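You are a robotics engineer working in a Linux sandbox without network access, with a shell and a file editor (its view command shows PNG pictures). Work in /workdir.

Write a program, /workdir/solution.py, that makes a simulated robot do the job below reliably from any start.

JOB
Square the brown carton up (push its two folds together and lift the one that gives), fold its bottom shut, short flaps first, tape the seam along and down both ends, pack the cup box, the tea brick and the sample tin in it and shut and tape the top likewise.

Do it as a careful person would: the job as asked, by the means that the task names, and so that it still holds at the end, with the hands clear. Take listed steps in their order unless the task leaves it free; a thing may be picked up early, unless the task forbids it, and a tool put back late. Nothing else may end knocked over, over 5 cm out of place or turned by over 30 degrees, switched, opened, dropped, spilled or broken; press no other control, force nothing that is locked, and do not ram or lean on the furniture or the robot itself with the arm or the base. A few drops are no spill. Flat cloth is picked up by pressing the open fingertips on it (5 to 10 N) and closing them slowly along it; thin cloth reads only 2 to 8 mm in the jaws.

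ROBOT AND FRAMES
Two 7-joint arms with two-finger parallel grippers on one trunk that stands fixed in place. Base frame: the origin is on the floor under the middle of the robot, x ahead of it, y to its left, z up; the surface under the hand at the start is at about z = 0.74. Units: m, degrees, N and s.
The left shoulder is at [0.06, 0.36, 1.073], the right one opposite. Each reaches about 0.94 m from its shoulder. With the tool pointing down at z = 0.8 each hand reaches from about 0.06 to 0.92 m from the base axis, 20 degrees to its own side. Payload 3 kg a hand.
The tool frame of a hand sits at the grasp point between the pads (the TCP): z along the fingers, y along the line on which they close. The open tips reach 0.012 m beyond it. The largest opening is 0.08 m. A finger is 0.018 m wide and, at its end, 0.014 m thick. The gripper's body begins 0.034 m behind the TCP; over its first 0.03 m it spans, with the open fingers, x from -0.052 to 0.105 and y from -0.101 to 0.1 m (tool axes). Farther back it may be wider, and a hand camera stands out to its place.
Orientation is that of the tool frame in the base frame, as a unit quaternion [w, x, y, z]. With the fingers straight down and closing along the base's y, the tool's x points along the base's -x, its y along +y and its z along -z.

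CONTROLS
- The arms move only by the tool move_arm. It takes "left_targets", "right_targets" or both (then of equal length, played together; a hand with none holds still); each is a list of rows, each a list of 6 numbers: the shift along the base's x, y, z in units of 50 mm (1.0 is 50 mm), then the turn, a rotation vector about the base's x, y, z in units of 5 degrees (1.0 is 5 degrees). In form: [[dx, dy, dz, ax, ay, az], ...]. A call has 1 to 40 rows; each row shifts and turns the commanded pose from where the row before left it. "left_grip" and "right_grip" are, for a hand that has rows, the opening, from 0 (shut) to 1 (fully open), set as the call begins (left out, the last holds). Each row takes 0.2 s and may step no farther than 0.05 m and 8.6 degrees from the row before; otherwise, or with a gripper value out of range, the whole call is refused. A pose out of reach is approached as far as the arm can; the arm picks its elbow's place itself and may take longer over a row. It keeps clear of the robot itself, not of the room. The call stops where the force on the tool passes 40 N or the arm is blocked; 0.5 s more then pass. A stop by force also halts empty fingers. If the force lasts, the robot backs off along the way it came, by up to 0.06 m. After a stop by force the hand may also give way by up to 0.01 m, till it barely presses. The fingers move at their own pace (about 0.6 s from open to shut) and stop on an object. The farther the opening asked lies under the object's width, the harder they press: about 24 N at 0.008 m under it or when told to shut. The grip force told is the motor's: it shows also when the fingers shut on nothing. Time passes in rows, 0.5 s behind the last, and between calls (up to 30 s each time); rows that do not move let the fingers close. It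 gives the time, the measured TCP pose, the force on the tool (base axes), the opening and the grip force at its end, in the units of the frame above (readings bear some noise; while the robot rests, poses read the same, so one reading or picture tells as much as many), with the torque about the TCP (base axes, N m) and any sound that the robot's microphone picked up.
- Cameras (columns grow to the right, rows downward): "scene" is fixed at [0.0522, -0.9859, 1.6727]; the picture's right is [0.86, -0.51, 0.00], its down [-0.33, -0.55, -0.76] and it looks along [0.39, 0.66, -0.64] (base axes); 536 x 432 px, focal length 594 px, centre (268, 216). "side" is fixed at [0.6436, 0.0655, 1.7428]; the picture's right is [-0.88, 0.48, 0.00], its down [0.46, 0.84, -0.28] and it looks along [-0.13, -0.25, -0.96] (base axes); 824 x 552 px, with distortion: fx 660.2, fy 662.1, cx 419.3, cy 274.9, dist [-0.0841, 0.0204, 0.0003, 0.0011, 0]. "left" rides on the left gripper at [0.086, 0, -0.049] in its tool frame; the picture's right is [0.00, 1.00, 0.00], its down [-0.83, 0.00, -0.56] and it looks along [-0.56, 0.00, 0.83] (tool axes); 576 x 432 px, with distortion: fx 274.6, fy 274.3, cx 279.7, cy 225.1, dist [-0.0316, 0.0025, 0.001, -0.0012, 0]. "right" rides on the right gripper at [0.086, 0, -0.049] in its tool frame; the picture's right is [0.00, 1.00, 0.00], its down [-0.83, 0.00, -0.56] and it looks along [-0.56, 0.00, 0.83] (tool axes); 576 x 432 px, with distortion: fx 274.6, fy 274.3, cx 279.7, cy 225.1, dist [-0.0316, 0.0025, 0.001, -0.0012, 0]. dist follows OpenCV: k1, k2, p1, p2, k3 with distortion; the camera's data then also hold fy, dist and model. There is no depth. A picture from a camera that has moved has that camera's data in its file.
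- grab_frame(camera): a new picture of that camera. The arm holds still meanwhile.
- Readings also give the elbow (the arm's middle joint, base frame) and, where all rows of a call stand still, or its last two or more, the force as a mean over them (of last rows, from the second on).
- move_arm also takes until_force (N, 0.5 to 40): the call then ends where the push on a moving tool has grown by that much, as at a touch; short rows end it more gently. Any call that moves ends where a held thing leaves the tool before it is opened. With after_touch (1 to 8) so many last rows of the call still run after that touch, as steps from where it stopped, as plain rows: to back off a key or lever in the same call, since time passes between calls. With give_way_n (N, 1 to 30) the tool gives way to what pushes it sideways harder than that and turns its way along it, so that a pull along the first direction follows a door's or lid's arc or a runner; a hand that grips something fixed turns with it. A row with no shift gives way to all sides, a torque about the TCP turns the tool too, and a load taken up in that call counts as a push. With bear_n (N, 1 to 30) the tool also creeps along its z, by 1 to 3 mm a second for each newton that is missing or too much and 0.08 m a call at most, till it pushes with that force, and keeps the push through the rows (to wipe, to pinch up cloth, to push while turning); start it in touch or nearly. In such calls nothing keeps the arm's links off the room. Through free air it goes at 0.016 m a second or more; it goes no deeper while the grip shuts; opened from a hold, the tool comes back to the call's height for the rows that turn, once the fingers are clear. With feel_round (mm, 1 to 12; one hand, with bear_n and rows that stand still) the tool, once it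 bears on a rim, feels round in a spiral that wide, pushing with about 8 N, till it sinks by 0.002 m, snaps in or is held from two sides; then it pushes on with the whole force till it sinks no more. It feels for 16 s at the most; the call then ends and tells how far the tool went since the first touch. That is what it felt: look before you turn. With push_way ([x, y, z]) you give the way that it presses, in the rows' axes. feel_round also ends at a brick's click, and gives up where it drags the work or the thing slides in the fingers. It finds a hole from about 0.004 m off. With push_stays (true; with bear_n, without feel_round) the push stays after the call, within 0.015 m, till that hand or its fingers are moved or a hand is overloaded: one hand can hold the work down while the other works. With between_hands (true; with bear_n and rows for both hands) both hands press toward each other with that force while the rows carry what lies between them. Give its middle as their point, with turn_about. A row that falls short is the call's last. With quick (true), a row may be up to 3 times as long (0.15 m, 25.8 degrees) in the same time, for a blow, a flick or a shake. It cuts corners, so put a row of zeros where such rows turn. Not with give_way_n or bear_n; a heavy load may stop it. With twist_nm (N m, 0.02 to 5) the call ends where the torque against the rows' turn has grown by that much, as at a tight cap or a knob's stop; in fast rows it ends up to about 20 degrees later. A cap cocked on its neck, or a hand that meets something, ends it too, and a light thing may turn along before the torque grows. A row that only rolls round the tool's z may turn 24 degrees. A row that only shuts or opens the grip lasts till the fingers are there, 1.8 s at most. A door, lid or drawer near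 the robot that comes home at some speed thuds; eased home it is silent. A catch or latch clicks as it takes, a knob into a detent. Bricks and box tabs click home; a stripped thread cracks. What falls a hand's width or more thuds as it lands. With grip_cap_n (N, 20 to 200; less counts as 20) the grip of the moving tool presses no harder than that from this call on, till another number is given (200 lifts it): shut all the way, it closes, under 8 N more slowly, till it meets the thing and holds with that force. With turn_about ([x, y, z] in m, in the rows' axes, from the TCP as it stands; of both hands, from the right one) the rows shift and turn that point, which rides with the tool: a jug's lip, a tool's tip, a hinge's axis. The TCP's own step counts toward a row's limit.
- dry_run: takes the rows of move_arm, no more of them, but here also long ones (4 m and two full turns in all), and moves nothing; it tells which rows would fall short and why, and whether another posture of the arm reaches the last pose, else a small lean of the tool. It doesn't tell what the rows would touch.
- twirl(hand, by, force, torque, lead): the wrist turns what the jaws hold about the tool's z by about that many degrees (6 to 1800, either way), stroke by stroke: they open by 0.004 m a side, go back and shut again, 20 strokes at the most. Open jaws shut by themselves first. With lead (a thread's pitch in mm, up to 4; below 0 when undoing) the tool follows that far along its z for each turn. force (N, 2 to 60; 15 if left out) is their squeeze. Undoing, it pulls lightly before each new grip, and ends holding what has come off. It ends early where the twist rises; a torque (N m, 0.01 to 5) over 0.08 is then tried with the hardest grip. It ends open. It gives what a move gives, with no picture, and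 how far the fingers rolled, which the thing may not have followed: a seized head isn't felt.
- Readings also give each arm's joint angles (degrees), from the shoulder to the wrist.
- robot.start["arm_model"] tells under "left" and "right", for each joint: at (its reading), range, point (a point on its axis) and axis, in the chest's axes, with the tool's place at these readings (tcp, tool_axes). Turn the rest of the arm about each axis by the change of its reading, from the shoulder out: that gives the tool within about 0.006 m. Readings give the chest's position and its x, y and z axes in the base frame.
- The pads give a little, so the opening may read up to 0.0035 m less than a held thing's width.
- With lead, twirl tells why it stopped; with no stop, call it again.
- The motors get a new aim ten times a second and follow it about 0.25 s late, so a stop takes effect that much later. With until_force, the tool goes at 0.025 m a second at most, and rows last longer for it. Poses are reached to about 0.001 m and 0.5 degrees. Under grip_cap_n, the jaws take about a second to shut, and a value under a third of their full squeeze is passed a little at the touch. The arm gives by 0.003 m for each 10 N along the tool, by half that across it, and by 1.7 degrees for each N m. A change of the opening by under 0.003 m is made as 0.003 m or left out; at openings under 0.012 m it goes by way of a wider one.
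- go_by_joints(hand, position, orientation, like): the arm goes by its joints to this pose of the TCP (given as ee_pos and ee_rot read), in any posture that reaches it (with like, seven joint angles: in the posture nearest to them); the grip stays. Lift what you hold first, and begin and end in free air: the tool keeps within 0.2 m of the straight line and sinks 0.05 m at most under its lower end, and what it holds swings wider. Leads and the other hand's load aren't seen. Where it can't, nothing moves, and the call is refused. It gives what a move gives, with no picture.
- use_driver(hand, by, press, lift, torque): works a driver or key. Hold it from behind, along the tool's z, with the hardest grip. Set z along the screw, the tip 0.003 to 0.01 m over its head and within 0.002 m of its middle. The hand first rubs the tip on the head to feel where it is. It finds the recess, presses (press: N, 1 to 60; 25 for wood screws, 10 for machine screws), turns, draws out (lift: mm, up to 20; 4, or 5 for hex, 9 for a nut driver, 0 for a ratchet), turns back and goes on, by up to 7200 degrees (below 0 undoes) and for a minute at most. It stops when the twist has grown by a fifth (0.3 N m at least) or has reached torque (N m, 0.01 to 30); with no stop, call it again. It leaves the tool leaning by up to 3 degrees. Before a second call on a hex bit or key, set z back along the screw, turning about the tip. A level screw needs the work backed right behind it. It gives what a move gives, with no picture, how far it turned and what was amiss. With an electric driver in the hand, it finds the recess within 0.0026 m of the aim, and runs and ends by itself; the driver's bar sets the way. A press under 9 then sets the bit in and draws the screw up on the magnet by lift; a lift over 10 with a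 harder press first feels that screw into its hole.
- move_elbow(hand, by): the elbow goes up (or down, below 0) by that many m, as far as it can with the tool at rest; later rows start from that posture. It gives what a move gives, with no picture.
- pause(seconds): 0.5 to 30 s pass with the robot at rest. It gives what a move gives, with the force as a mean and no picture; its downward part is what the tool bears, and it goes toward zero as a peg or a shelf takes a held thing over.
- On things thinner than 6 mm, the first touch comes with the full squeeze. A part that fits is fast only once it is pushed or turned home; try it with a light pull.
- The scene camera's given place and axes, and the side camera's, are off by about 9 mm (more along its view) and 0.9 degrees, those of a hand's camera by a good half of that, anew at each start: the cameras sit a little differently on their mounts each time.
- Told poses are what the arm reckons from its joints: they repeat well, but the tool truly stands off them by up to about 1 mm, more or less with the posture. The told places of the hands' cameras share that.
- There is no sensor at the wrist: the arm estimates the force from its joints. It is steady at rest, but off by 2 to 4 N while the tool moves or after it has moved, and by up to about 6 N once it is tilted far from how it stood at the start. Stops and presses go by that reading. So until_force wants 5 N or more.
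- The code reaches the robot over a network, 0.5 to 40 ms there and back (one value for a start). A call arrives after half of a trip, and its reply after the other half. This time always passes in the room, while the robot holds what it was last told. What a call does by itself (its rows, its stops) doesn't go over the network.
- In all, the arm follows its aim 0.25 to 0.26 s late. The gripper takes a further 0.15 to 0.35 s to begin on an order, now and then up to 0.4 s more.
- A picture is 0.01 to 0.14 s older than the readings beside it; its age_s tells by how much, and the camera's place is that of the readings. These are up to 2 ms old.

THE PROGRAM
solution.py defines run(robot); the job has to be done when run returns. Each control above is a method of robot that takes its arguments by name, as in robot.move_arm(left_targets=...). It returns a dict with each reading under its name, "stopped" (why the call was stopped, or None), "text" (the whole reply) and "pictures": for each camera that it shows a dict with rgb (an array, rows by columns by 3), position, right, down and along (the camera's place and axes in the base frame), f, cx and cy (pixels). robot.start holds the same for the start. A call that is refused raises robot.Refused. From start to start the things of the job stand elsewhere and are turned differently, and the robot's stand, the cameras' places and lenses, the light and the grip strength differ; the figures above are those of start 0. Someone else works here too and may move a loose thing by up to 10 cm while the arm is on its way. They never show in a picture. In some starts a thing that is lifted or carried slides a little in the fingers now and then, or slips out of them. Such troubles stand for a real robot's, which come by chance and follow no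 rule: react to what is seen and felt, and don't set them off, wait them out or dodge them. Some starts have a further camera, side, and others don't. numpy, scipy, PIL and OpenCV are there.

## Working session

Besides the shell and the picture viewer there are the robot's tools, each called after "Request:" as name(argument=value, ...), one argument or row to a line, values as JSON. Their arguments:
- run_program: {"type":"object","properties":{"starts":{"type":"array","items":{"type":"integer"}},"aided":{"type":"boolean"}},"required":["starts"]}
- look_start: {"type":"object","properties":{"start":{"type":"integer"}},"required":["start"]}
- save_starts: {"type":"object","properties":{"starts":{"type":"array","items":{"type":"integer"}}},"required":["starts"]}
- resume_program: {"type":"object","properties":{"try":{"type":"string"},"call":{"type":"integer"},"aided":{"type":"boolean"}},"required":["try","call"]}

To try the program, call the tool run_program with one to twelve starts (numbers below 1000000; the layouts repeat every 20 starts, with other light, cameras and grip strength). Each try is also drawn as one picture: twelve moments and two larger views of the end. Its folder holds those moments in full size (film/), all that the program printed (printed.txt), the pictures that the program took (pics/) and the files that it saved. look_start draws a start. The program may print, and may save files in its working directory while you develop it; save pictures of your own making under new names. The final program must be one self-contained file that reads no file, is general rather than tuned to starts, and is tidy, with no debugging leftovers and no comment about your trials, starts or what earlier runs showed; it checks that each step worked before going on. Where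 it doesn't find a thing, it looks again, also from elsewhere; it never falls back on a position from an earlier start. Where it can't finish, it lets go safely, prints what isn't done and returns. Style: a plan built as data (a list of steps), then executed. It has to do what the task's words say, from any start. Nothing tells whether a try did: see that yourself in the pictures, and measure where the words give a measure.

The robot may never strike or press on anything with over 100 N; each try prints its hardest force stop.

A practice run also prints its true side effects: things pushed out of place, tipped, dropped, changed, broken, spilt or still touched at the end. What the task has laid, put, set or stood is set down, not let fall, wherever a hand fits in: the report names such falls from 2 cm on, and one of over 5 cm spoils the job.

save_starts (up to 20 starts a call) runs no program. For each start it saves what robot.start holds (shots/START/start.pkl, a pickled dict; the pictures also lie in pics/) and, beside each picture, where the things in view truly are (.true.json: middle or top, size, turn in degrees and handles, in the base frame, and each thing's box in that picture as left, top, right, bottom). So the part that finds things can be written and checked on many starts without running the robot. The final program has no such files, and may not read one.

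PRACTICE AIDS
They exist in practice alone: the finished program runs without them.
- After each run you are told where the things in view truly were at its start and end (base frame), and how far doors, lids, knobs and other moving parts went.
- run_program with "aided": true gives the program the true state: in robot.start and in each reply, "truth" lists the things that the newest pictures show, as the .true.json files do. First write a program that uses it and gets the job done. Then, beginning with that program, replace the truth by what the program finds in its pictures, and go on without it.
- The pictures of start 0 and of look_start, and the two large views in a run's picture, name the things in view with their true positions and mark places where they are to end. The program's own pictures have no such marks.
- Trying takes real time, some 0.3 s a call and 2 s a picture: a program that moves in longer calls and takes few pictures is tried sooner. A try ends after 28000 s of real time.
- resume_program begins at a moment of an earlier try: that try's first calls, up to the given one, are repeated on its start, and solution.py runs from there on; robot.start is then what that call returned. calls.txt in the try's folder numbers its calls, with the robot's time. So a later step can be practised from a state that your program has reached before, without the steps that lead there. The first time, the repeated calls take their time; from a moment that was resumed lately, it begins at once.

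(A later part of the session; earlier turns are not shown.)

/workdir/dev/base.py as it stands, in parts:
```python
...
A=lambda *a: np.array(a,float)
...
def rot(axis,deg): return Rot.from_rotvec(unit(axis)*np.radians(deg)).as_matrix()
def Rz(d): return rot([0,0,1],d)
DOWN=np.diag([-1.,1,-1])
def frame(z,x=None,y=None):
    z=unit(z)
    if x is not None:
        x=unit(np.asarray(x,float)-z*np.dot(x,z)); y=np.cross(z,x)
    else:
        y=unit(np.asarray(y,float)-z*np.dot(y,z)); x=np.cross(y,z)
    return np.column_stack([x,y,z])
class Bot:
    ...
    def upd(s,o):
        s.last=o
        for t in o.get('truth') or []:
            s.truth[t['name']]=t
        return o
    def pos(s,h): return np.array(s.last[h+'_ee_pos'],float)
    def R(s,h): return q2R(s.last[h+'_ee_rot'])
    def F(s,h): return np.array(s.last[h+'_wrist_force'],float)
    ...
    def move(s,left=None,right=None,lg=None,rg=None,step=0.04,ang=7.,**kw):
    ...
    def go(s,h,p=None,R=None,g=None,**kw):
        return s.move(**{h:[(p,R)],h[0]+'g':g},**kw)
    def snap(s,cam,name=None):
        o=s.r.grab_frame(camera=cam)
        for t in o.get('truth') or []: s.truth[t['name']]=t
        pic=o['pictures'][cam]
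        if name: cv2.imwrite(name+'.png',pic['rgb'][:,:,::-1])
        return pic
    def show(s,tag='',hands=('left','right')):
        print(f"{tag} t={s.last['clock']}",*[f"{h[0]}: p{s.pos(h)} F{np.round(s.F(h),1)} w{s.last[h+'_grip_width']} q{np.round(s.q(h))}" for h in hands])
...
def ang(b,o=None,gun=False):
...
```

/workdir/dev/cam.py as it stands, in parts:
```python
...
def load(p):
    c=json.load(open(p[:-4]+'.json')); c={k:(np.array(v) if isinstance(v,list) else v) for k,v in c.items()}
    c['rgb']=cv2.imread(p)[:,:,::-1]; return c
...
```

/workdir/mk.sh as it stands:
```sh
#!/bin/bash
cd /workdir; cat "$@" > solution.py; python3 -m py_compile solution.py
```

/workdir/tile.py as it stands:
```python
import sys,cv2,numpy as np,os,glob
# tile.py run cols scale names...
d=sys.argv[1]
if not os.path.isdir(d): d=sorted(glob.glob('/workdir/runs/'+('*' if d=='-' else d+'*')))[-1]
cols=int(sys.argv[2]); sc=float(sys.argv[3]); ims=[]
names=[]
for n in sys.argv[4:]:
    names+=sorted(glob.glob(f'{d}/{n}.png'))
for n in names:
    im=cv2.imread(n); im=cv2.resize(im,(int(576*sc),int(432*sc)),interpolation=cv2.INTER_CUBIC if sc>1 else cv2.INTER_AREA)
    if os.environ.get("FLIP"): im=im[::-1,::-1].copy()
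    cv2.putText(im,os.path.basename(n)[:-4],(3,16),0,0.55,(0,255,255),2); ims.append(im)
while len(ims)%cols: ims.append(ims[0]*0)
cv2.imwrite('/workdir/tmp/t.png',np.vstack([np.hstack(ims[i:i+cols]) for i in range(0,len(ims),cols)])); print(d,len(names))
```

```bash
cd /workdir; cat > dev/lay.py <<'E'
import json,glob,sys
def things(s):
    T={}
    for f in sorted(glob.glob(f'/workdir/shots/{s}/pics/*.true.json')):
        for t in json.load(open(f))['things']: T[t['name']]=t
    return T
if __name__=='__main__':
    for s in range(20):
        T=things(s)
        def f(n):
            t=T.get(n)
            return '%5.2f,%5.2f,%4d'%(t['centre'][0],t['centre'][1],t['yaw']) if t else '       -        '
        print('%2d'%s,*['%s %s'%(k,f(n)) for k,n in (('C','brown carton'),('G','red tape gun'),('cup','cup box'),('br','tea brick'),('tin','sample tin'))])
E
python3 dev/lay.py; cat runs/013_start8/calls.txt | head -20
```

```text
 0 C  0.51,-0.23,-171 G        -         cup  0.47, 0.12,-135 br  0.64, 0.08,  57 tin  0.52,-0.01, -36
 1 C  0.55,-0.03,-115 G        -         cup  0.46, 0.29,   7 br  0.61, 0.25, 105 tin  0.50, 0.17,  63
 2 C  0.55,-0.23,-164 G        -         cup  0.61,-0.03,-166 br  0.46,-0.02, -98 tin  0.47, 0.10,  72
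 3 C  0.54, 0.00,-110 G        -         cup  0.38, 0.19,  69 br  0.49, 0.20, -63 tin  0.64, 0.20,  50
 4 C  0.44,-0.17, -62 G  0.52,-0.53,  16 cup  0.35, 0.09,-161 br  0.48, 0.02,  61 tin  0.59, 0.13,  29
 5 C  0.43, 0.02, -72 G        -         cup  0.40, 0.33,-169 br  0.50, 0.20,-138 tin  0.64, 0.14, -63
 6 C  0.39,-0.20, -69 G        -         cup  0.39, 0.14, -85 br  0.48, 0.03, 131 tin  0.58, 0.17,-101
 7 C  0.55,-0.13, -88 G  0.55,-0.47,   6 cup  0.45, 0.04, 121 br  0.56, 0.07, -93 tin  0.65, 0.03, -83
 8 C  0.48, 0.08, -83 G        -         cup  0.35, 0.26,  41 br  0.47, 0.27, 115 tin  0.66, 0.28, -41
 9 C  0.49,-0.02, -83 G        -         cup  0.45, 0.17,-141 br  0.65, 0.20,  31 tin  0.76, 0.12, -88
10 C  0.52,-0.26, -91 G        -         cup  0.33, 0.01,  -3 br  0.51, 0.04, -78 tin  0.61,-0.07,  31
11 C  0.50,-0.21,-127 G  0.47,-0.58,  11 cup  0.35, 0.07,  87 br  0.50,-0.02, 109 tin  0.63,-0.02,  88
12 C  0.48,-0.12,  12 G  0.54,-0.42,  24 cup  0.40, 0.12,  77 br  0.49, 0.16, -94 tin  0.69, 0.11, -46
13 C  0.48,-0.24,-135 G        -         cup  0.35, 0.09,  20 br  0.53,-0.01,  78 tin  0.53, 0.10, 121
14 C  0.60,-0.07,-146 G        -         cup  0.43, 0.17,-105 br  0.55, 0.17, -93 tin  0.64, 0.28,   3
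15 C  0.50, 0.00, -93 G        -         cup  0.57, 0.32,  -6 br  0.66, 0.19, 141 tin  0.44, 0.28, 162
16 C  0.52,-0.17, -98 G        -         cup  0.35, 0.09, -70 br  0.61, 0.02,  73 tin  0.45, 0.02, 172
17 C  0.52,-0.18, -64 G        -         cup  0.43, 0.08, 130 br  0.55, 0.02,-135 tin  0.58, 0.17, 173
18 C  0.47,-0.16,-106 G        -         cup  0.34, 0.02, -39 br  0.48, 0.14,  42 tin  0.62, 0.14,  28
19 C  0.52,-0.06,-117 G        -         cup  0.41, 0.18, 170 br  0.33, 0.09,  -7 tin  0.33,-0.01, -34
1 1.8 s move_arm
2 2.5 s move_arm
3 5.6 s move_arm
4 6.7 s move_arm
5 11.5 s move_arm
6 12.8 s move_arm
7 14.0 s move_arm
8 15.1 s move_arm
9 19.8 s move_arm
10 21.1 s move_arm
11 22.2 s move_arm
12 23.4 s move_arm
13 26.2 s move_arm
14 27.3 s move_arm
15 28.2 s move_arm
16 29.3 s move_arm
17 31.4 s move_arm
18 32.5 s move_arm
19 33.5 s move_arm
20 34.5 s move_arm
```

View /workdir/runs/013_start8/film.png

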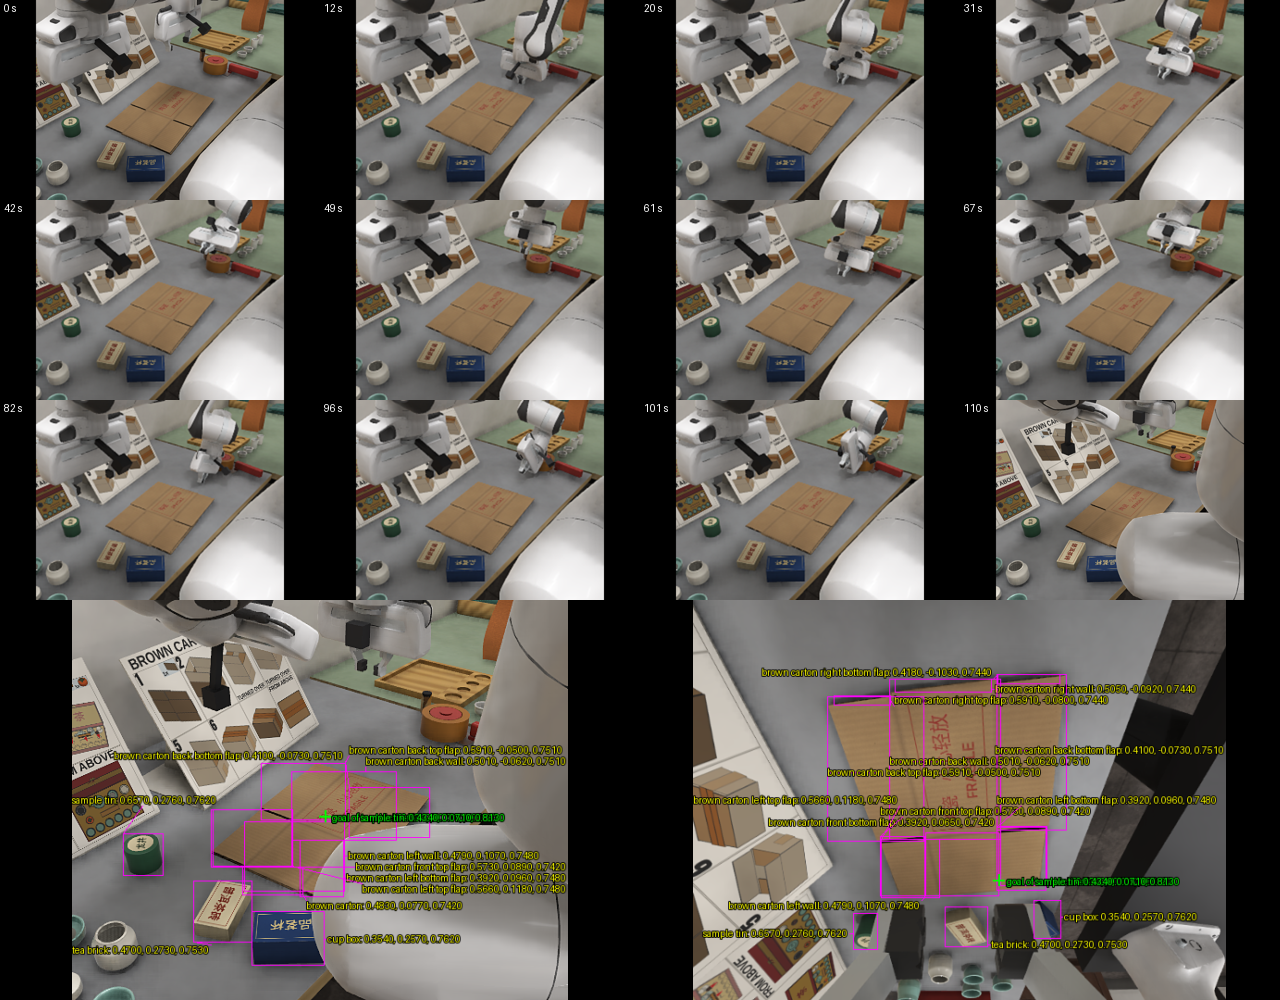

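```bash
cd /workdir; cat > dev/e5.py <<'E'
def run(robot):
    b=Bot(robot); z=A(0,0,1)
    b.go('right',A(0.45,-0.3,1.05),DOWN,g=0.0); b.snap('right')
    print([ (k,t['centre']) for k,t in b.truth.items() if 'gun' in k])
    def probe(name,P,R,h0):
        b.go('right',P+z*0.15); b.go('right',P+z*0.15,R); b.go('right',P+z*h0)
        b.go('right',P-z*0.0,until_force=11,step=0.002)
        n=b.R('right').T@(-z)
        print(name,'n',np.round(n,3),'support %.4f'%(b.pos('right')[2]-0.74),'Fz %.1f'%b.F('right')[2])
    P=A(0.62,-0.25,0.74)
    for a in (30,45,55,65):
        probe('back%d'%a,P,rot([0,1,0],-a)@frame(-z,x=A(1,0,0)),0.05)
    for a in (20,30,45):
        probe('cam%d'%a,P,rot([0,1,0],-a)@DOWN,0.065)
    for a in (25,35,50):
        probe('end%d'%a,P,rot([0,1,0],-a)@frame(-z,x=A(0,-1,0)),0.02+a*0.001)
E
./mk.sh dev/base.py dev/e5.py
```

```text
(no output)
```

Request:
run_program(
  starts=[8],
  aided=true,
)

```text
start 8: the program ran to its end; ended at 101 s after 49 calls; force stops 0; side effects: none; picture: runs/014_start8/film.png
truly, at the start (base frame, m): brown carton middle [0.483, 0.077, 0.742], turned -83.0 degrees; cup box middle [0.354, 0.257, 0.762], turned 41.0 degrees; brown carton inside top [0.434, 0.071, 0.813], turned -83.0 degrees; tea brick middle [0.47, 0.273, 0.753], turned 115.0 degrees; sample tin middle [0.657, 0.276, 0.762], turned -41.0 degrees; brown carton back wall middle [0.501, -0.062, 0.751], turned to 178.0 degrees (shut 90.0, open 0.0); brown carton back bottom flap middle [0.41, -0.073, 0.751], turned to 0.0 degrees (shut 90.0, open 0.0); brown carton back top flap middle [0.591, -0.05, 0.751], turned to 0.0 degrees (shut 90.0, open 0.0); brown carton front bottom flap middle [0.392, 0.065, 0.742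], turned to 0.0 degrees (shut 90.0, open 0.0); brown carton left wall middle [0.479, 0.107, 0.748], turned to 2.0 degrees (shut 90.0, open 0.0); brown carton left bottom flap middle [0.392, 0.096, 0.748], turned to 0.0 degrees (shut 90.0, open 0.0); brown carton front top flap middle [0.573, 0.089, 0.742], turned to 0.0 degrees (shut 90.0, open 0.0); small caddy middle [0.523, 0.415, 0.765], turned 90.0 degrees; clay lid rest middle [0.37, 0.425, 0.753], turned 90.0 degrees; brown carton left top flap middle [0.566, 0.118, 0.748], turned to 0.0 degrees (shut 90.0, open 0.0); celadon cup middle [0.445, 0.47, 0.755], turned 90.0 degrees
truly, at the end (base frame, m): brown carton middle [0.483, 0.077, 0.742], turned -83.0 degrees; cup box middle [0.354, 0.257, 0.762], turned 41.0 degrees; brown carton inside top [0.434, 0.071, 0.813], turned -83.0 degrees; tea brick middle [0.47, 0.273, 0.753], turned 115.0 degrees; sample tin middle [0.657, 0.276, 0.762], turned -41.0 degrees; brown carton right top flap middle [0.591, -0.08, 0.744], turned to -0.0 degrees (shut 90.0, open 0.0); red tape gun middle [0.477, -0.407, 0.769], turned 0.0 degrees; brown carton back top flap middle [0.591, -0.05, 0.751], turned to 0.0 degrees (shut 90.0, open 0.0); brown carton back wall middle [0.501, -0.062, 0.751], turned to 178.0 degrees (shut 90.0, open 0.0); leaflet middle [0.825, -0.08, 0.873], turned -81.0 degrees; brown carton back bottom flap middle [0.41, -0.073, 0.751], turned to 0.0 degrees (shut 90.0, open 0.0); small caddy middle [0.523, 0.415, 0.765], turned 90.0 degrees; clay lid rest middle [0.37, 0.425, 0.753], turned 90.0 degrees; celadon cup middle [0.445, 0.47, 0.755], turned 90.0 degrees; caddy stopper middle [0.523, 0.49, 0.751], turned 90.0 degrees; celadon cup middle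 [0.37, 0.51, 0.755], turned 90.0 degrees
truly, parts that move: brown carton back wall turns from 90 (shut) to 0 (open) degrees: 178 at the start, 178 to 178 on the way, 178 at the end; brown carton back bottom flap turns from 90 (shut) to 0 (open) degrees: 0 at the start, 0 to 0 on the way, 0 at the end; brown carton back top flap turns from 90 (shut) to 0 (open) degrees: 0 at the start, 0 to 0 on the way, 0 at the end; brown carton front bottom flap turns from 90 (shut) to 0 (open) degrees: 0 at the start, 0 to 0 on the way, 0 at the end; brown carton left wall turns from 90 (shut) to 0 (open) degrees: 2 at the start, 2 to 2 on the way, 2 at the end; brown carton left bottom flap turns from 90 (shut) to 0 (open) degrees: 0 at the start, 0 to 0 on the way, 0 at the end; brown carton front top flap turns from 90 (shut) to 0 (open) degrees: 0 at the start, 0 to 0 on the way, 0 at the end; brown carton left top flap turns from 90 (shut) to 0 (open) degrees: 0 at the start, 0 to 0 on the way, 0 at the end
[('red tape gun', [0.477, -0.407, 0.769])]
back30 n [-0.496 -0.031  0.868] support 0.0154 Fz -1.0
back45 n [-0.707 -0.003  0.707] support 0.0150 Fz -0.1
back55 n [-0.809 -0.001  0.588] support 0.0155 Fz -0.2
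back65 n [-0.89  -0.011  0.456] support 0.1056 Fz -2.5
cam20 n [-0.716  0.402  0.571] support 0.1207 Fz -1.1
cam30 n [-0.643  0.445  0.624] support 0.1184 Fz -1.8
cam45 n [-0.564  0.485  0.668] support 0.1140 Fz -0.2
end25 n [0.013 0.409 0.912] support 0.0169 Fz 0.3
end35 n [0.025 0.484 0.875] support 0.0313 Fz -1.9
end50 n [0.029 0.544 0.838] support 0.0357 Fz -1.0
```

```bash
cd /workdir
cat > dev/e6.py <<'E'
def run(robot):
    b=Bot(robot)
    c=b.truth['brown carton']; C=A(*c['centre']); yw=np.radians(c['yaw']); u=A(np.cos(yw),np.sin(yw),0); z=A(0,0,1); v=np.cross(z,u)
    T=0.74; C[2]=T
    P=lambda a,h,s=0: C+u*a+z*h+v*s
    def pr(t):
        print(t,*[f"{h[0]} u{np.dot(b.pos(h)-C,u):.4f} z{b.pos(h)[2]-T:.4f} Fu{np.dot(b.F(h),u):.1f} Fz{b.F(h)[2]:.1f}" for h in('left','right')],ang(b))
    lean=lambda a: frame(-z*np.cos(np.radians(a))+u*np.sin(np.radians(a)),x=u)
    RL=frame(-z+u*0.105,x=-u); RR=lean(0)
    b.move(left=[(P(-0.118,0.12),RL)],right=[(P(0.265,0.12),RR)],lg=0.6,rg=0.6)
    b.snap('side')
    b.go('left',P(-0.112,0.018)); b.go('right',P(0.258,0.02))
    b.go('left',P(-0.112,0.0),until_force=6,step=0.002)
    o=b.go('right',P(0.22,0.02),until_force=8,step=0.003)
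    def step(du,dz,dl=0,n=1,da=0,**kw):
        w=list(-v*da/5/n)
        o=b.upd(robot.move_arm(right_targets=[list((u*du+z*dz)/0.05/n)+w]*n,left_targets=[list((u*dl)/0.05/n)+[0,0,0]]*n,**kw)); pr('%.1f %.1f'%(du*1e3,dz*1e3)); return o
    step(-0.012,0,0.012,3)
    th0=2; a0_=0
    tip=lambda al: lean(al)@A(-0.009,0,0.004)
    for th,rel,al in [(8,0.0,0),(15,0.005,0),(25,0.004,0),(35,0.002,10),(45,0.001,25),(55,0,35),(62,0,40),(68,0,40)]:
        a,a0=np.radians(th),np.radians(th0); th0=th
        d=tip(a0_)-tip(al)
        o=step(0.14*(np.cos(a)-np.cos(a0))+rel+d@u,0.14*(np.sin(a)-np.sin(a0))-(0.008 if th==25 else 0)+d[2],-rel,3,da=al-a0_); a0_=al
        if o['stopped']: break
    b.snap('left','l1'); b.snap('scene','s1'); b.show()
E
./mk.sh dev/base.py dev/e6.py
```

```text
(no output)
```

Request:
run_program(
  starts=[15],
  aided=true,
)

```text
start 15: the program ran to its end; ended at 20 s after 17 calls; force stops 0; side effects: carton back is still touched; carton left is still touched; picture: runs/015_start15/film.png
truly, at the start (base frame, m): brown carton middle [0.5, 0.002, 0.742], turned -93.0 degrees; cup box middle [0.567, 0.316, 0.762], turned -6.0 degrees; brown carton inside top [0.451, 0.004, 0.813], turned -93.0 degrees; tea brick middle [0.655, 0.188, 0.753], turned 141.0 degrees; sample tin middle [0.442, 0.283, 0.762], turned 162.0 degrees; small caddy middle [0.523, 0.415, 0.765], turned 90.0 degrees; clay lid rest middle [0.37, 0.425, 0.753], turned 90.0 degrees; celadon cup middle [0.445, 0.47, 0.755], turned 90.0 degrees; celadon strainer middle [0.605, 0.445, 0.752], turned 90.0 degrees; brown carton back bottom flap middle [0.401, -0.133, 0.751], turned to 0.0 degrees (shut 90.0, open 0.0); caddy stopper middle [0.523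, 0.49, 0.751], turned 90.0 degrees; brown carton front bottom flap middle [0.409, 0.007, 0.742], turned to 0.0 degrees (shut 90.0, open 0.0); brown carton left bottom flap middle [0.415, 0.037, 0.748], turned to 0.0 degrees (shut 90.0, open 0.0); brown carton back wall middle [0.492, -0.138, 0.751], turned to 178.0 degrees (shut 90.0, open 0.0); brown carton right bottom flap middle [0.403, -0.163, 0.744], turned to -0.0 degrees (shut 90.0, open 0.0); brown carton left wall middle [0.502, 0.032, 0.748], turned to 2.0 degrees (shut 90.0, open 0.0)
truly, at the end (base frame, m): brown carton middle [0.501, 0.008, 0.742], turned -93.0 degrees; cup box middle [0.567, 0.316, 0.762], turned -6.0 degrees; brown carton inside top [0.451, 0.011, 0.813], turned -93.0 degrees; tea brick middle [0.655, 0.188, 0.753], turned 141.0 degrees; sample tin middle [0.442, 0.283, 0.762], turned 162.0 degrees; brown carton left wall middle [0.505, 0.078, 0.807], turned to 62.7 degrees (shut 90.0, open 0.0); brown carton right wall middle [0.493, -0.126, 0.805], turned to 62.7 degrees (shut 90.0, open 0.0); brown carton back wall middle [0.497, -0.056, 0.87], turned to 117.3 degrees (shut 90.0, open 0.0); brown carton left top flap middle [0.592, 0.072, 0.807], turned to 0.0 degrees (shut 90.0, open 0.0); brown carton left bottom flap middle [0.418, 0.083, 0.807], turned to 0.0 degrees (shut 90.0, open 0.0); brown carton right top flap middle [0.581, -0.13, 0.805], turned to -0.0 degrees (shut 90.0, open 0.0); brown carton right bottom flap middle [0.406, -0.12, 0.805], turned to -0.0 degrees (shut 90.0, open 0.0); brown carton back top flap middle [0.589, -0.061, 0.87], turned to 0.0 degrees (shut 90.0, open 0.0); brown carton back bottom flap middle [0.406, -0.051, 0.87], turned to 0.0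 degrees (shut 90.0, open 0.0); brown carton front top flap middle [0.592, 0.003, 0.742], turned to 0.1 degrees (shut 90.0, open 0.0); brown carton front bottom flap middle [0.41, 0.013, 0.742], turned to 0.1 degrees (shut 90.0, open 0.0)
truly, parts that move: brown carton back bottom flap turns from 90 (shut) to 0 (open) degrees: 0 at the start, 0 to 0 on the way, 0 at the end; brown carton front bottom flap turns from 90 (shut) to 0 (open) degrees: 0 at the start, 0 to 0.1 on the way, 0.1 at the end; brown carton left bottom flap turns from 90 (shut) to 0 (open) degrees: 0 at the start, 0 to 0 on the way, 0 at the end; brown carton back wall turns from 90 (shut) to 0 (open) degrees: 178 at the start, 117.3 to 178 on the way, 117.3 at the end; brown carton right bottom flap turns from 90 (shut) to 0 (open) degrees: -0 at the start, -0 to -0 on the way, -0 at the end; brown carton left wall turns from 90 (shut) to 0 (open) degrees: 2 at the start, 2 to 62.7 on the way, 62.7 at the end; brown carton right wall turns from 90 (shut) to 0 (open) degrees: 2 at the start, 2 to 62.7 on the way, 62.7 at the end; brown carton left top flap turns from 90 (shut) to 0 (open) degrees: 0 at the start, 0 to 0 on the way, 0 at the end
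-12.0 0.0 l u-0.1147 z0.0131 Fu-27.2 Fz2.1 r u0.2432 z0.0199 Fu29.6 Fz3.4 rw=2 | c[0.501, 0.007, 0.742] y-93.0 t0
-1.3 14.6 l u-0.1149 z0.0131 Fu-27.7 Fz2.1 r u0.2420 z0.0336 Fu29.5 Fz1.8 rw=7.7 | c[0.501, 0.007, 0.742] y-93.0 t0
1.6 16.8 l u-0.1150 z0.0131 Fu-15.7 Fz0.2 r u0.2389 z0.0515 Fu17.2 Fz2.8 rw=15.2 | c[0.501, 0.007, 0.742] y-93.0 t0
-4.3 14.9 l u-0.1162 z0.0131 Fu-10.1 Fz0.1 r u0.2332 z0.0659 Fu14.7 Fz2.2 rw=21.5 | c[0.501, 0.008, 0.742] y-93.0 t0
-11.0 22.6 l u-0.1170 z0.0131 Fu-6.9 Fz-0.3 r u0.2203 z0.0889 Fu12.1 Fz1.1 rw=31.2 | c[0.501, 0.009, 0.742] y-93.0 t0
-16.4 20.6 l u-0.1172 z0.0131 Fu-5.1 Fz-0.6 r u0.2034 z0.1104 Fu10.6 Fz3.6 rw=41.4 | c[0.501, 0.008, 0.742] y-93.0 t0
-20.1 16.7 l u-0.1175 z0.0131 Fu-6.1 Fz1.3 r u0.1834 z0.1281 Fu11.2 Fz5.8 rw=51.7 | c[0.501, 0.008, 0.742] y-93.0 t0
-15.3 9.3 l u-0.1184 z0.0133 Fu-8.7 Fz0.6 r u0.1700 z0.1369 Fu14.9 Fz5.8 rw=57.7 | c[0.501, 0.008, 0.742] y-93.0 t0
-13.3 6.2 l u-0.1213 z0.0143 Fu-17.5 Fz3.1 r u0.1594 z0.1429 Fu20.5 Fz4.7 rw=62.7 | c[0.501, 0.008, 0.742] y-93.0 t0
 t=19.8 l: p[0.5079 0.1231 0.7543] F[-2.8 17.7  3.1] w0.048 q[ 13.  31.  13. 135.   2.  12. -71.] r: p[ 0.4926 -0.1572  0.8829] F[ -0.1 -20.5   4.7] w0.048 q[ 60.  22. -25. 123. -24.  66. -36.]
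```

```bash
cd /workdir; python3 tile.py - 2 1 l1 s1
```

```text
/workdir/runs/015_start15 2
```

View /workdir/tmp/t.png

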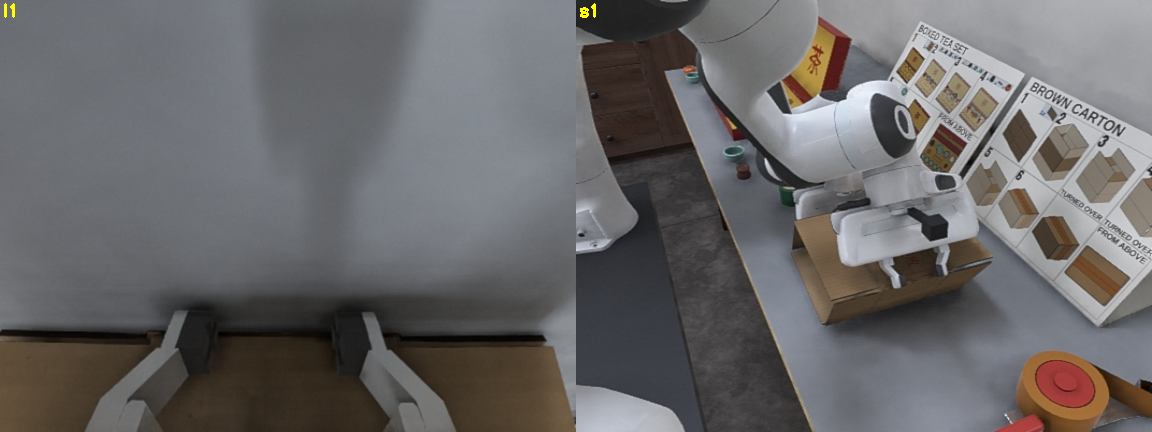

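```bash
cd /workdir; tail -4 runs/015_start15/calls.txt; cat > dev/e7.py <<'E'
def run(robot):
    b=Bot(robot); b.snap('side')
    C=A(0.501,0.008,0.74); yw=np.radians(-93); u=A(np.cos(yw),np.sin(yw),0); z=A(0,0,1); v=np.cross(z,u); T=0.74
    P=lambda a,h,s=0: C+u*a+z*h+v*s
    def pr(t):
        print(t,*[f"{h[0]} u{np.dot(b.pos(h)-C,u):.4f} z{b.pos(h)[2]-T:.4f} Fu{np.dot(b.F(h),u):.1f} Fz{b.F(h)[2]:.1f}" for h in('left','right')],ang(b),b.last['stopped'])
    def step(du,dz,dl=None,n=3,**kw):
        if dl is not None: kw['left_targets']=[list((u*dl)/0.05/n)+[0,0,0]]*n
        o=b.upd(robot.move_arm(right_targets=[list((u*du+z*dz)/0.05/n)+[0,0,0]]*n,**kw)); pr('%.1f %.1f'%(du*1e3,dz*1e3)); return o
    step(0,0,-0.008)
    step(-0.012,0.003,-0.008)
    step(-0.012,0.000,-0.008)
    step(-0.012,0.000,-0.008)
    step(-0.012,0.000,-0.008)
    b.snap('scene','s1')
    step(0,0,-0.03)
    b.go('left',b.pos('left')+A(0,0.08,0.2))
    b.snap('side')
    for i in range(9):
        step(-0.012,0,n=4,bear_n=15,push_way=[0,0,-1])
    b.snap('scene','s2')
    for i in range(5):
        step(0.015,0.008)
    b.go('right',b.pos('right')+A(0,-0.02,0.05)); pr('end')
    b.snap('scene','s3')
E
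./mk.sh dev/base.py dev/e7.py
```

```text
14 18.7 s move_arm
15 19.8 s move_arm
16 19.9 s grab_frame
17 19.9 s grab_frame
```

Request:
resume_program(
  try="015_start15",
  call=15,
  aided=true,
)

```text
start 15: the program ran to its end; ended at 49 s after 27 calls; force stops 0; side effects: none; picture: runs/016_start15/film.png
truly, at the start (base frame, m): brown carton middle [0.5, 0.002, 0.742], turned -93.0 degrees; cup box middle [0.567, 0.316, 0.762], turned -6.0 degrees; brown carton inside top [0.451, 0.004, 0.813], turned -93.0 degrees; tea brick middle [0.655, 0.188, 0.753], turned 141.0 degrees; sample tin middle [0.442, 0.283, 0.762], turned 162.0 degrees; small caddy middle [0.523, 0.415, 0.765], turned 90.0 degrees; clay lid rest middle [0.37, 0.425, 0.753], turned 90.0 degrees; celadon cup middle [0.445, 0.47, 0.755], turned 90.0 degrees; celadon strainer middle [0.605, 0.445, 0.752], turned 90.0 degrees; brown carton back bottom flap middle [0.401, -0.133, 0.751], turned to 0.0 degrees (shut 90.0, open 0.0); caddy stopper middle [0.523, 0.49, 0.751], turned 90.0 degrees; brown carton front bottom flap middle [0.409, 0.007, 0.742], turned to 0.0 degrees (shut 90.0, open 0.0); brown carton left bottom flap middle [0.415, 0.037, 0.748], turned to 0.0 degrees (shut 90.0, open 0.0); brown carton back wall middle [0.492, -0.138, 0.751], turned to 178.0 degrees (shut 90.0, open 0.0); brown carton right bottom flap middle [0.403, -0.163, 0.744], turned to -0.0 degrees (shut 90.0, open 0.0); brown carton left wall middle [0.502, 0.032, 0.748], turned to 2.0 degrees (shut 90.0, open 0.0)
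truly, at the end (base frame, m): brown carton middle [0.499, -0.011, 0.742], turned -93.0 degrees; cup box middle [0.567, 0.316, 0.762], turned -6.0 degrees; tea brick middle [0.655, 0.188, 0.753], turned 141.0 degrees; sample tin middle [0.442, 0.283, 0.762], turned 162.0 degrees; brown carton back wall middle [0.499, -0.02, 0.885], turned to 93.8 degrees (shut 90.0, open 0.0); brown carton back top flap middle [0.59, -0.025, 0.885], turned to 0.0 degrees (shut 90.0, open 0.0); brown carton back bottom flap middle [0.408, -0.014, 0.885], turned to 0.0 degrees (shut 90.0, open 0.0); brown carton right wall middle [0.493, -0.117, 0.813], turned to 86.2 degrees (shut 90.0, open 0.0); brown carton right top flap middle [0.58, -0.122, 0.813], turned to -0.0 degrees (shut 90.0, open 0.0); brown carton right bottom flap middle [0.406, -0.112, 0.813], turned to -0.0 degrees (shut 90.0, open 0.0); brown carton left wall middle [0.505, 0.087, 0.814], turned to 86.2 degrees (shut 90.0, open 0.0); brown carton front top flap middle [0.591, -0.016, 0.742], turned to 0.2 degrees (shut 90.0, open 0.0); brown carton left top flap middle [0.593, 0.081, 0.814], turned to 0.0 degrees (shut 90.0, open 0.0); brown carton front bottom flap middle [0.408, -0.005, 0.742], turned to 0.1 degrees (shut 90.0, open 0.0); brown carton left bottom flap middle [0.418, 0.092, 0.814], turned to 0.0 degrees (shut 90.0, open 0.0); small caddy middle [0.523, 0.415, 0.765], turned 90.0 degrees
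truly, parts that move: brown carton back bottom flap turns from 90 (shut) to 0 (open) degrees: 0 at the start, 0 to 0 on the way, 0 at the end; brown carton front bottom flap turns from 90 (shut) to 0 (open) degrees: 0 at the start, 0 to 0.1 on the way, 0.1 at the end; brown carton left bottom flap turns from 90 (shut) to 0 (open) degrees: 0 at the start, 0 to 0 on the way, 0 at the end; brown carton back wall turns from 90 (shut) to 0 (open) degrees: 178 at the start, 45 to 178 on the way, 93.8 at the end; brown carton right bottom flap turns from 90 (shut) to 0 (open) degrees: -0 at the start, -0 to -0 on the way, -0 at the end; brown carton left wall turns from 90 (shut) to 0 (open) degrees: 2 at the start, 2 to 135 on the way, 86.2 at the end; brown carton right wall turns from 90 (shut) to 0 (open) degrees: 2 at the start, 2 to 135 on the way, 86.2 at the end; brown carton left top flap turns from 90 (shut) to 0 (open) degrees: 0 at the start, 0 to 0 on the way, 0 at the end
.1 Fz4.2 r u0.1627 z0.1443 Fu15.3 Fz7.3 rw=64 | c[0.501, 0.008, 0.742] y-93.0 t0 None
-12.0 3.0 l u-0.1259 z0.0168 Fu-4.5 Fz5.2 r u0.1495 z0.1498 Fu12.7 Fz14.0 rw=69.8 | c[0.501, 0.008, 0.742] y-93.0 t0 None
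-12.0 0.0 l u-0.1339 z0.0154 Fu-2.3 Fz3.7 r u0.1363 z0.1538 Fu13.5 Fz24.8 rw=75.4 | c[0.501, 0.008, 0.742] y-93.0 t0 None
-12.0 0.0 l u-0.1416 z0.0149 Fu-1.7 Fz1.9 r u0.1213 z0.1564 Fu10.3 Fz31.4 rw=81.8 | c[0.501, 0.008, 0.742] y-93.0 t0 None
-12.0 0.0 l u-0.1490 z0.0137 Fu1.6 Fz-0.3 r u0.1072 z0.1577 Fu6.1 Fz33.6 rw=87.7 | c[0.501, 0.008, 0.742] y-93.0 t0 None
0.0 0.0 l u-0.1785 z0.0131 Fu0.2 Fz1.4 r u0.1070 z0.1577 Fu5.5 Fz33.0 rw=87.8 | c[0.501, 0.008, 0.742] y-93.0 t0 None
-12.0 0.0 l u-0.2583 z0.2127 Fu0.1 Fz-1.1 r u0.0967 z0.1583 Fu3.2 Fz14.4 rw=92 | c[0.501, 0.009, 0.742] y-93.0 t0 None
-12.0 0.0 l u-0.2583 z0.2127 Fu0.2 Fz-1.2 r u0.0839 z0.1574 Fu1.2 Fz13.3 rw=97.3 | c[0.501, 0.009, 0.742] y-93.0 t0 None
-12.0 0.0 l u-0.2583 z0.2127 Fu0.0 Fz-1.2 r u0.0710 z0.1556 Fu0.6 Fz11.5 rw=102.5 | c[0.501, 0.009, 0.742] y-93.0 t0 None
-12.0 0.0 l u-0.2584 z0.2126 Fu-0.1 Fz-1.1 r u0.0591 z0.1529 Fu-0.0 Fz10.0 rw=107.6 | c[0.501, 0.009, 0.742] y-93.0 t0 None
-12.0 0.0 l u-0.2584 z0.2126 Fu-0.1 Fz-1.2 r u0.0472 z0.1485 Fu-1.7 Fz8.4 rw=112.8 | c[0.501, 0.009, 0.742] y-93.0 t0 None
-12.0 0.0 l u-0.2584 z0.2126 Fu0.1 Fz-1.2 r u0.0344 z0.1429 Fu-2.0 Fz7.9 rw=118.6 | c[0.501, 0.008, 0.742] y-93.0 t0 None
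-12.0 0.0 l u-0.2584 z0.2126 Fu0.0 Fz-1.1 r u0.0225 z0.1360 Fu-1.6 Fz6.2 rw=124.3 | c[0.501, 0.008, 0.742] y-93.0 t0 None
-12.0 0.0 l u-0.2584 z0.2126 Fu0.0 Fz-1.1 r u0.0125 z0.1251 Fu1.3 Fz3.1 rw=131.4 | c[0.501, 0.004, 0.742] y-93.0 t0 None
-12.0 0.0 l u-0.2582 z0.2127 Fu0.0 Fz-1.2 r u0.0029 z0.1188 Fu8.0 Fz13.2 rw=135 | c[0.502, 0.006, 0.742] y-93.0 t0 None
15.0 8.0 l u-0.2583 z0.2126 Fu0.0 Fz-1.1 r u0.0162 z0.1222 Fu-0.3 Fz0.2 rw=133.2 | c[0.5, -0.003, 0.742] y-93.0 t0 None
15.0 8.0 l u-0.2583 z0.2126 Fu0.2 Fz-1.3 r u0.0311 z0.1306 Fu0.4 Fz-1.2 rw=127.8 | c[0.5, -0.008, 0.742] y-93.0 t0 None
15.0 8.0 l u-0.2583 z0.2125 Fu0.1 Fz-1.3 r u0.0466 z0.1388 Fu0.9 Fz0.0 rw=121.6 | c[0.5, -0.011, 0.742] y-93.0 t0 None
15.0 8.0 l u-0.2583 z0.2126 Fu0.0 Fz-1.2 r u0.0617 z0.1466 Fu1.6 Fz-1.5 rw=114.7 | c[0.5, -0.011, 0.742] y-93.0 t0 None
15.0 8.0 l u-0.2583 z0.2126 Fu0.1 Fz-1.2 r u0.0766 z0.1547 Fu2.1 Fz-1.6 rw=107.5 | c[0.5, -0.011, 0.742] y-93.0 t0 None
end l u-0.2585 z0.2124 Fu0.0 Fz-1.2 r u0.0970 z0.2043 Fu1.3 Fz-2.2 rw=86.4 | c[0.499, -0.011, 0.742] y-93.0 t0 None
```

```bash
cd /workdir
cat > dev/kin.py <<'E'
import numpy as np, pickle
from scipy.spatial.transform import Rotation as Rot
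_s=pickle.load(open('/workdir/shots/15/start.pkl','rb'))
class Arm:
    def __init__(s,m,chest=np.array([0,0,1.073])):
        s.at=np.radians(m['at']); s.lim=np.radians(m['range']); s.pt=np.array(m['point'])+chest
        s.ax=np.array(m['axis']); s.ax/=np.linalg.norm(s.ax,axis=1)[:,None]
        s.tcp=np.array(m['tcp'])+chest; s.R0=Rot.from_matrix(np.array(m['tool_axes']).T).as_matrix()
        s.K=[np.array([[0,-a[2],a[1]],[a[2],0,-a[0]],[-a[1],a[0],0]]) for a in s.ax]
    def fk(s,q):
        R=np.eye(3); t=np.zeros(3); P=np.zeros((7,3)); W=np.zeros((7,3))
        for i in range(7):
            P[i]=R@s.pt[i]+t; W[i]=R@s.ax[i]; d=q[i]-s.at[i]; K=s.K[i]
            Ri=np.eye(3)+np.sin(d)*K+(1-np.cos(d))*K@K
            t=t+R@(s.pt[i]-Ri@s.pt[i]); R=R@Ri
        return R@s.tcp+t,R@s.R0,P,W
    def ik(s,p,R,q,it=60,centre=0.3):
        q=q.copy(); mid=s.lim.mean(1); half=(s.lim[:,1]-s.lim[:,0])/2
        for k in range(it):
            pp,RR,P,W=s.fk(q)
            e=np.r_[p-pp,0.3*Rot.from_matrix(R@RR.T).as_rotvec()]
            J=np.vstack([np.cross(W,pp-P).T,0.3*W.T])
            Ji=J.T@np.linalg.inv(J@J.T+1e-4*np.eye(6)); x=(q-mid)/half
            n=(np.eye(7)-Ji@J)@(-centre*x**3*0.3) if k<it-8 else 0
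            dq=Ji@e+n; m=np.abs(dq).max()
            if m>0.3: dq*=0.3/m
            q=np.clip(q+dq,s.lim[:,0],s.lim[:,1])
            if m<1e-4: break
        return q,np.linalg.norm(e)
    def margin(s,q): return np.degrees(np.minimum(q-s.lim[:,0],s.lim[:,1]-q))
    def path(s,way,q=None):
        q=s.at.copy() if q is None else q; p,R,_,_=s.fk(q); out=[]
        for p2,R2 in way:
            w=Rot.from_matrix(R2@R.T).as_rotvec(); n=int(max(np.linalg.norm(p2-p)/0.04,np.linalg.norm(w)/0.15))+1; worst=0; mm=999
            for i in range(1,n+1):
                q,e=s.ik(p+(p2-p)*i/n,Rot.from_rotvec(w*i/n).as_matrix()@R,q,it=20); worst=max(worst,e); mm=min(mm,s.margin(q).min())
            out.append((q.copy(),worst,mm)); p,R=p2,R2
        return out
ARM={h:Arm(_s['arm_model'][h]) for h in('left','right')}
def report(h,way,q=None,names=None):
    o=ARM[h].path(way,q)
    for i,(q,e,m) in enumerate(o):
        P=ARM[h].fk(q)[2]
        print(h[0],names[i] if names else i,'q',np.round(np.degrees(q)).astype(int),'err %.3f marg %.0f'%(e,m),'elb',np.round(P[3],2),'wr',np.round(P[5],2))
    return q
E
cat > tmp/k1.py <<'E'
exec(open('/workdir/dev/base.py').read()); exec(open('/workdir/dev/kin.py').read())
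z=A(0,0,1)
for h,yc,g,sx in (('right',-0.1,30,1),('right',-0.1,0,1),('right',-0.1,0,-1),('right',0,30,1),('left',-0.1,-30,-1),('left',-0.1,-15,-1)):
    print(h,yc,g,sx)
    d=Rz(g)@A(1,0,0); R=frame(d,x=A(0,sx,0)); p=A(0.385,yc,0.885)
    R1=rot([0,1,0],90)@R
    way=[(p+A(-0.04,0,0.15),R1),(p+A(-0.04,0,0.15),R),(p,R),(A(0.42,yc,1.03),R1),(A(0.5,yc+0.07*(1 if h=='left' else -1),1.0),Rz(90*(1 if h=='right' else -1))@R1)]
    report(h,way)
E
python3 tmp/k1.py
```

```text
right -0.1 30 1
r 0 q [  1 -40  33 159  60  56  84] err 0.000 marg 15 elb [-0.09 -0.32  1.36] wr [ 0.26 -0.2   1.22]
r 1 q [  3 -99 117 169 164  22  36] err 0.085 marg 0 elb [-0.25 -0.3   0.99] wr [ 0.11 -0.15  0.97]
r 2 q [ 24 -99 164 156 164  10  90] err 0.217 marg 0 elb [-0.22 -0.46  0.95] wr [ 0.07 -0.26  0.78]
r 3 q [-21 -29  48 148  62  57  76] err 0.204 marg 0 elb [-0.02 -0.26  1.38] wr [ 0.33 -0.19  1.22]
r 4 q [-23  14  45 115   2  83  23] err 0.000 marg 29 elb [ 0.2  -0.36  1.37] wr [ 0.53 -0.2   1.22]
right -0.1 0 1
r 0 q [-22 -51  58 148  44  72  97] err 0.000 marg 22 elb [-0.12 -0.21  1.31] wr [ 0.26 -0.11  1.24]
r 1 q [ -1 -99 121 169  81  12 119] err 0.073 marg 0 elb [-0.24 -0.28  0.98] wr [ 0.13 -0.16  0.96]
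r 2 q [ -8 -99 143 157  86   3 119] err 0.175 marg 0 elb [-0.23 -0.27  0.96] wr [ 0.13 -0.18  0.83]
r 3 q [-137  -12  164  102  164  -33  -61] err 0.269 marg 0 elb [ 0.18 -0.28  1.37] wr [ 0.52 -0.1   1.29]
r 4 q [-152  -19  164   97  164  -33 -164] err 0.276 marg 0 elb [ 0.23 -0.3   1.35] wr [ 0.6  -0.22  1.26]
right -0.1 0 -1
r 0 q [ 42 -26   0 151   0  55 -48] err 0.000 marg 23 elb [ 0.01 -0.4   1.39] wr [ 0.28 -0.16  1.24]
r 1 q [  5 -48  66 169 -94  40  67] err 0.000 marg 4 elb [-0.16 -0.3   1.31] wr [ 0.14 -0.13  1.12]
r 2 q [ -44  -42  118  157 -101   54   96] err 0.000 marg 7 elb [-0.06 -0.14  1.28] wr [ 0.18 -0.09  0.97]
r 3 q [ 37 -15  -1 141   0  53 -54] err 0.000 marg 14 elb [ 0.06 -0.36  1.4 ] wr [ 0.35 -0.15  1.24]
r 4 q [  41   -7  -17  137   -3   49 -155] err 0.000 marg 33 elb [ 0.11 -0.35  1.4 ] wr [ 0.42 -0.21  1.21]
right 0 30 1
r 0 q [  5 -27  42 150  61  43  94] err 0.000 marg 24 elb [-0.03 -0.31  1.38] wr [ 0.26 -0.11  1.21]
r 1 q [-11 -99 104 152 164  15  31] err 0.043 marg 0 elb [-0.23 -0.22  1.  ] wr [ 0.12 -0.04  0.99]
r 2 q [ -2 -99 129 142 164  10  55] err 0.195 marg 0 elb [-0.24 -0.28  0.97] wr [ 0.05 -0.06  0.82]
r 3 q [-28 -25  66 139  65  51  85] err 0.120 marg 0 elb [ 0.01 -0.25  1.37] wr [ 0.33 -0.1   1.21]
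r 4 q [-14  23  47 106   0  84  35] err 0.000 marg 37 elb [ 0.24 -0.34  1.34] wr [ 0.54 -0.12  1.22]
left -0.1 -30 -1
l 0 q [ -6 -13  62 137  55  34 105] err 0.000 marg 14 elb [0.03 0.28 1.39] wr [0.26 0.02 1.2 ]
l 1 q [-23 -99  98 133 164   7  29] err 0.016 marg 0 elb [-0.2   0.17  1.01] wr [ 0.12 -0.07  1.  ]
l 2 q [-23 -99 111 123 164   4  46] err 0.132 marg 0 elb [-0.19  0.17  0.99] wr [ 0.09 -0.08  0.89]
l 3 q [-47 -32  89 126  73  55  91] err 0.067 marg 0 elb [0.01 0.18 1.34] wr [0.33 0.01 1.21]
l 4 q [-92 -56 103  88  58 111   7] err 0.000 marg 36 elb [0.15 0.09 1.24] wr [ 0.53 -0.02  1.22]
left -0.1 -15 -1
l 0 q [-30 -31  81 129  51  55 112] err 0.000 marg 7 elb [-0.03  0.21  1.35] wr [ 0.26 -0.01  1.23]
l 1 q [-22 -99 105 142  78   0 119] err 0.013 marg 0 elb [-0.2   0.17  1.  ] wr [ 0.15 -0.    0.96]
l 2 q [-26 -99 120 132  82  -3 119] err 0.095 marg 0 elb [-0.18  0.16  0.98] wr [ 0.14 -0.01  0.85]
l 3 q [-51 -48  87 119  66  70 100] err 0.001 marg 0 elb [-0.02  0.13  1.29] wr [ 0.33 -0.03  1.23]
l 4 q [-80 -50  99 100  54  91   8] err 0.000 marg 28 elb [0.1  0.1  1.26] wr [ 0.47 -0.02  1.22]
```

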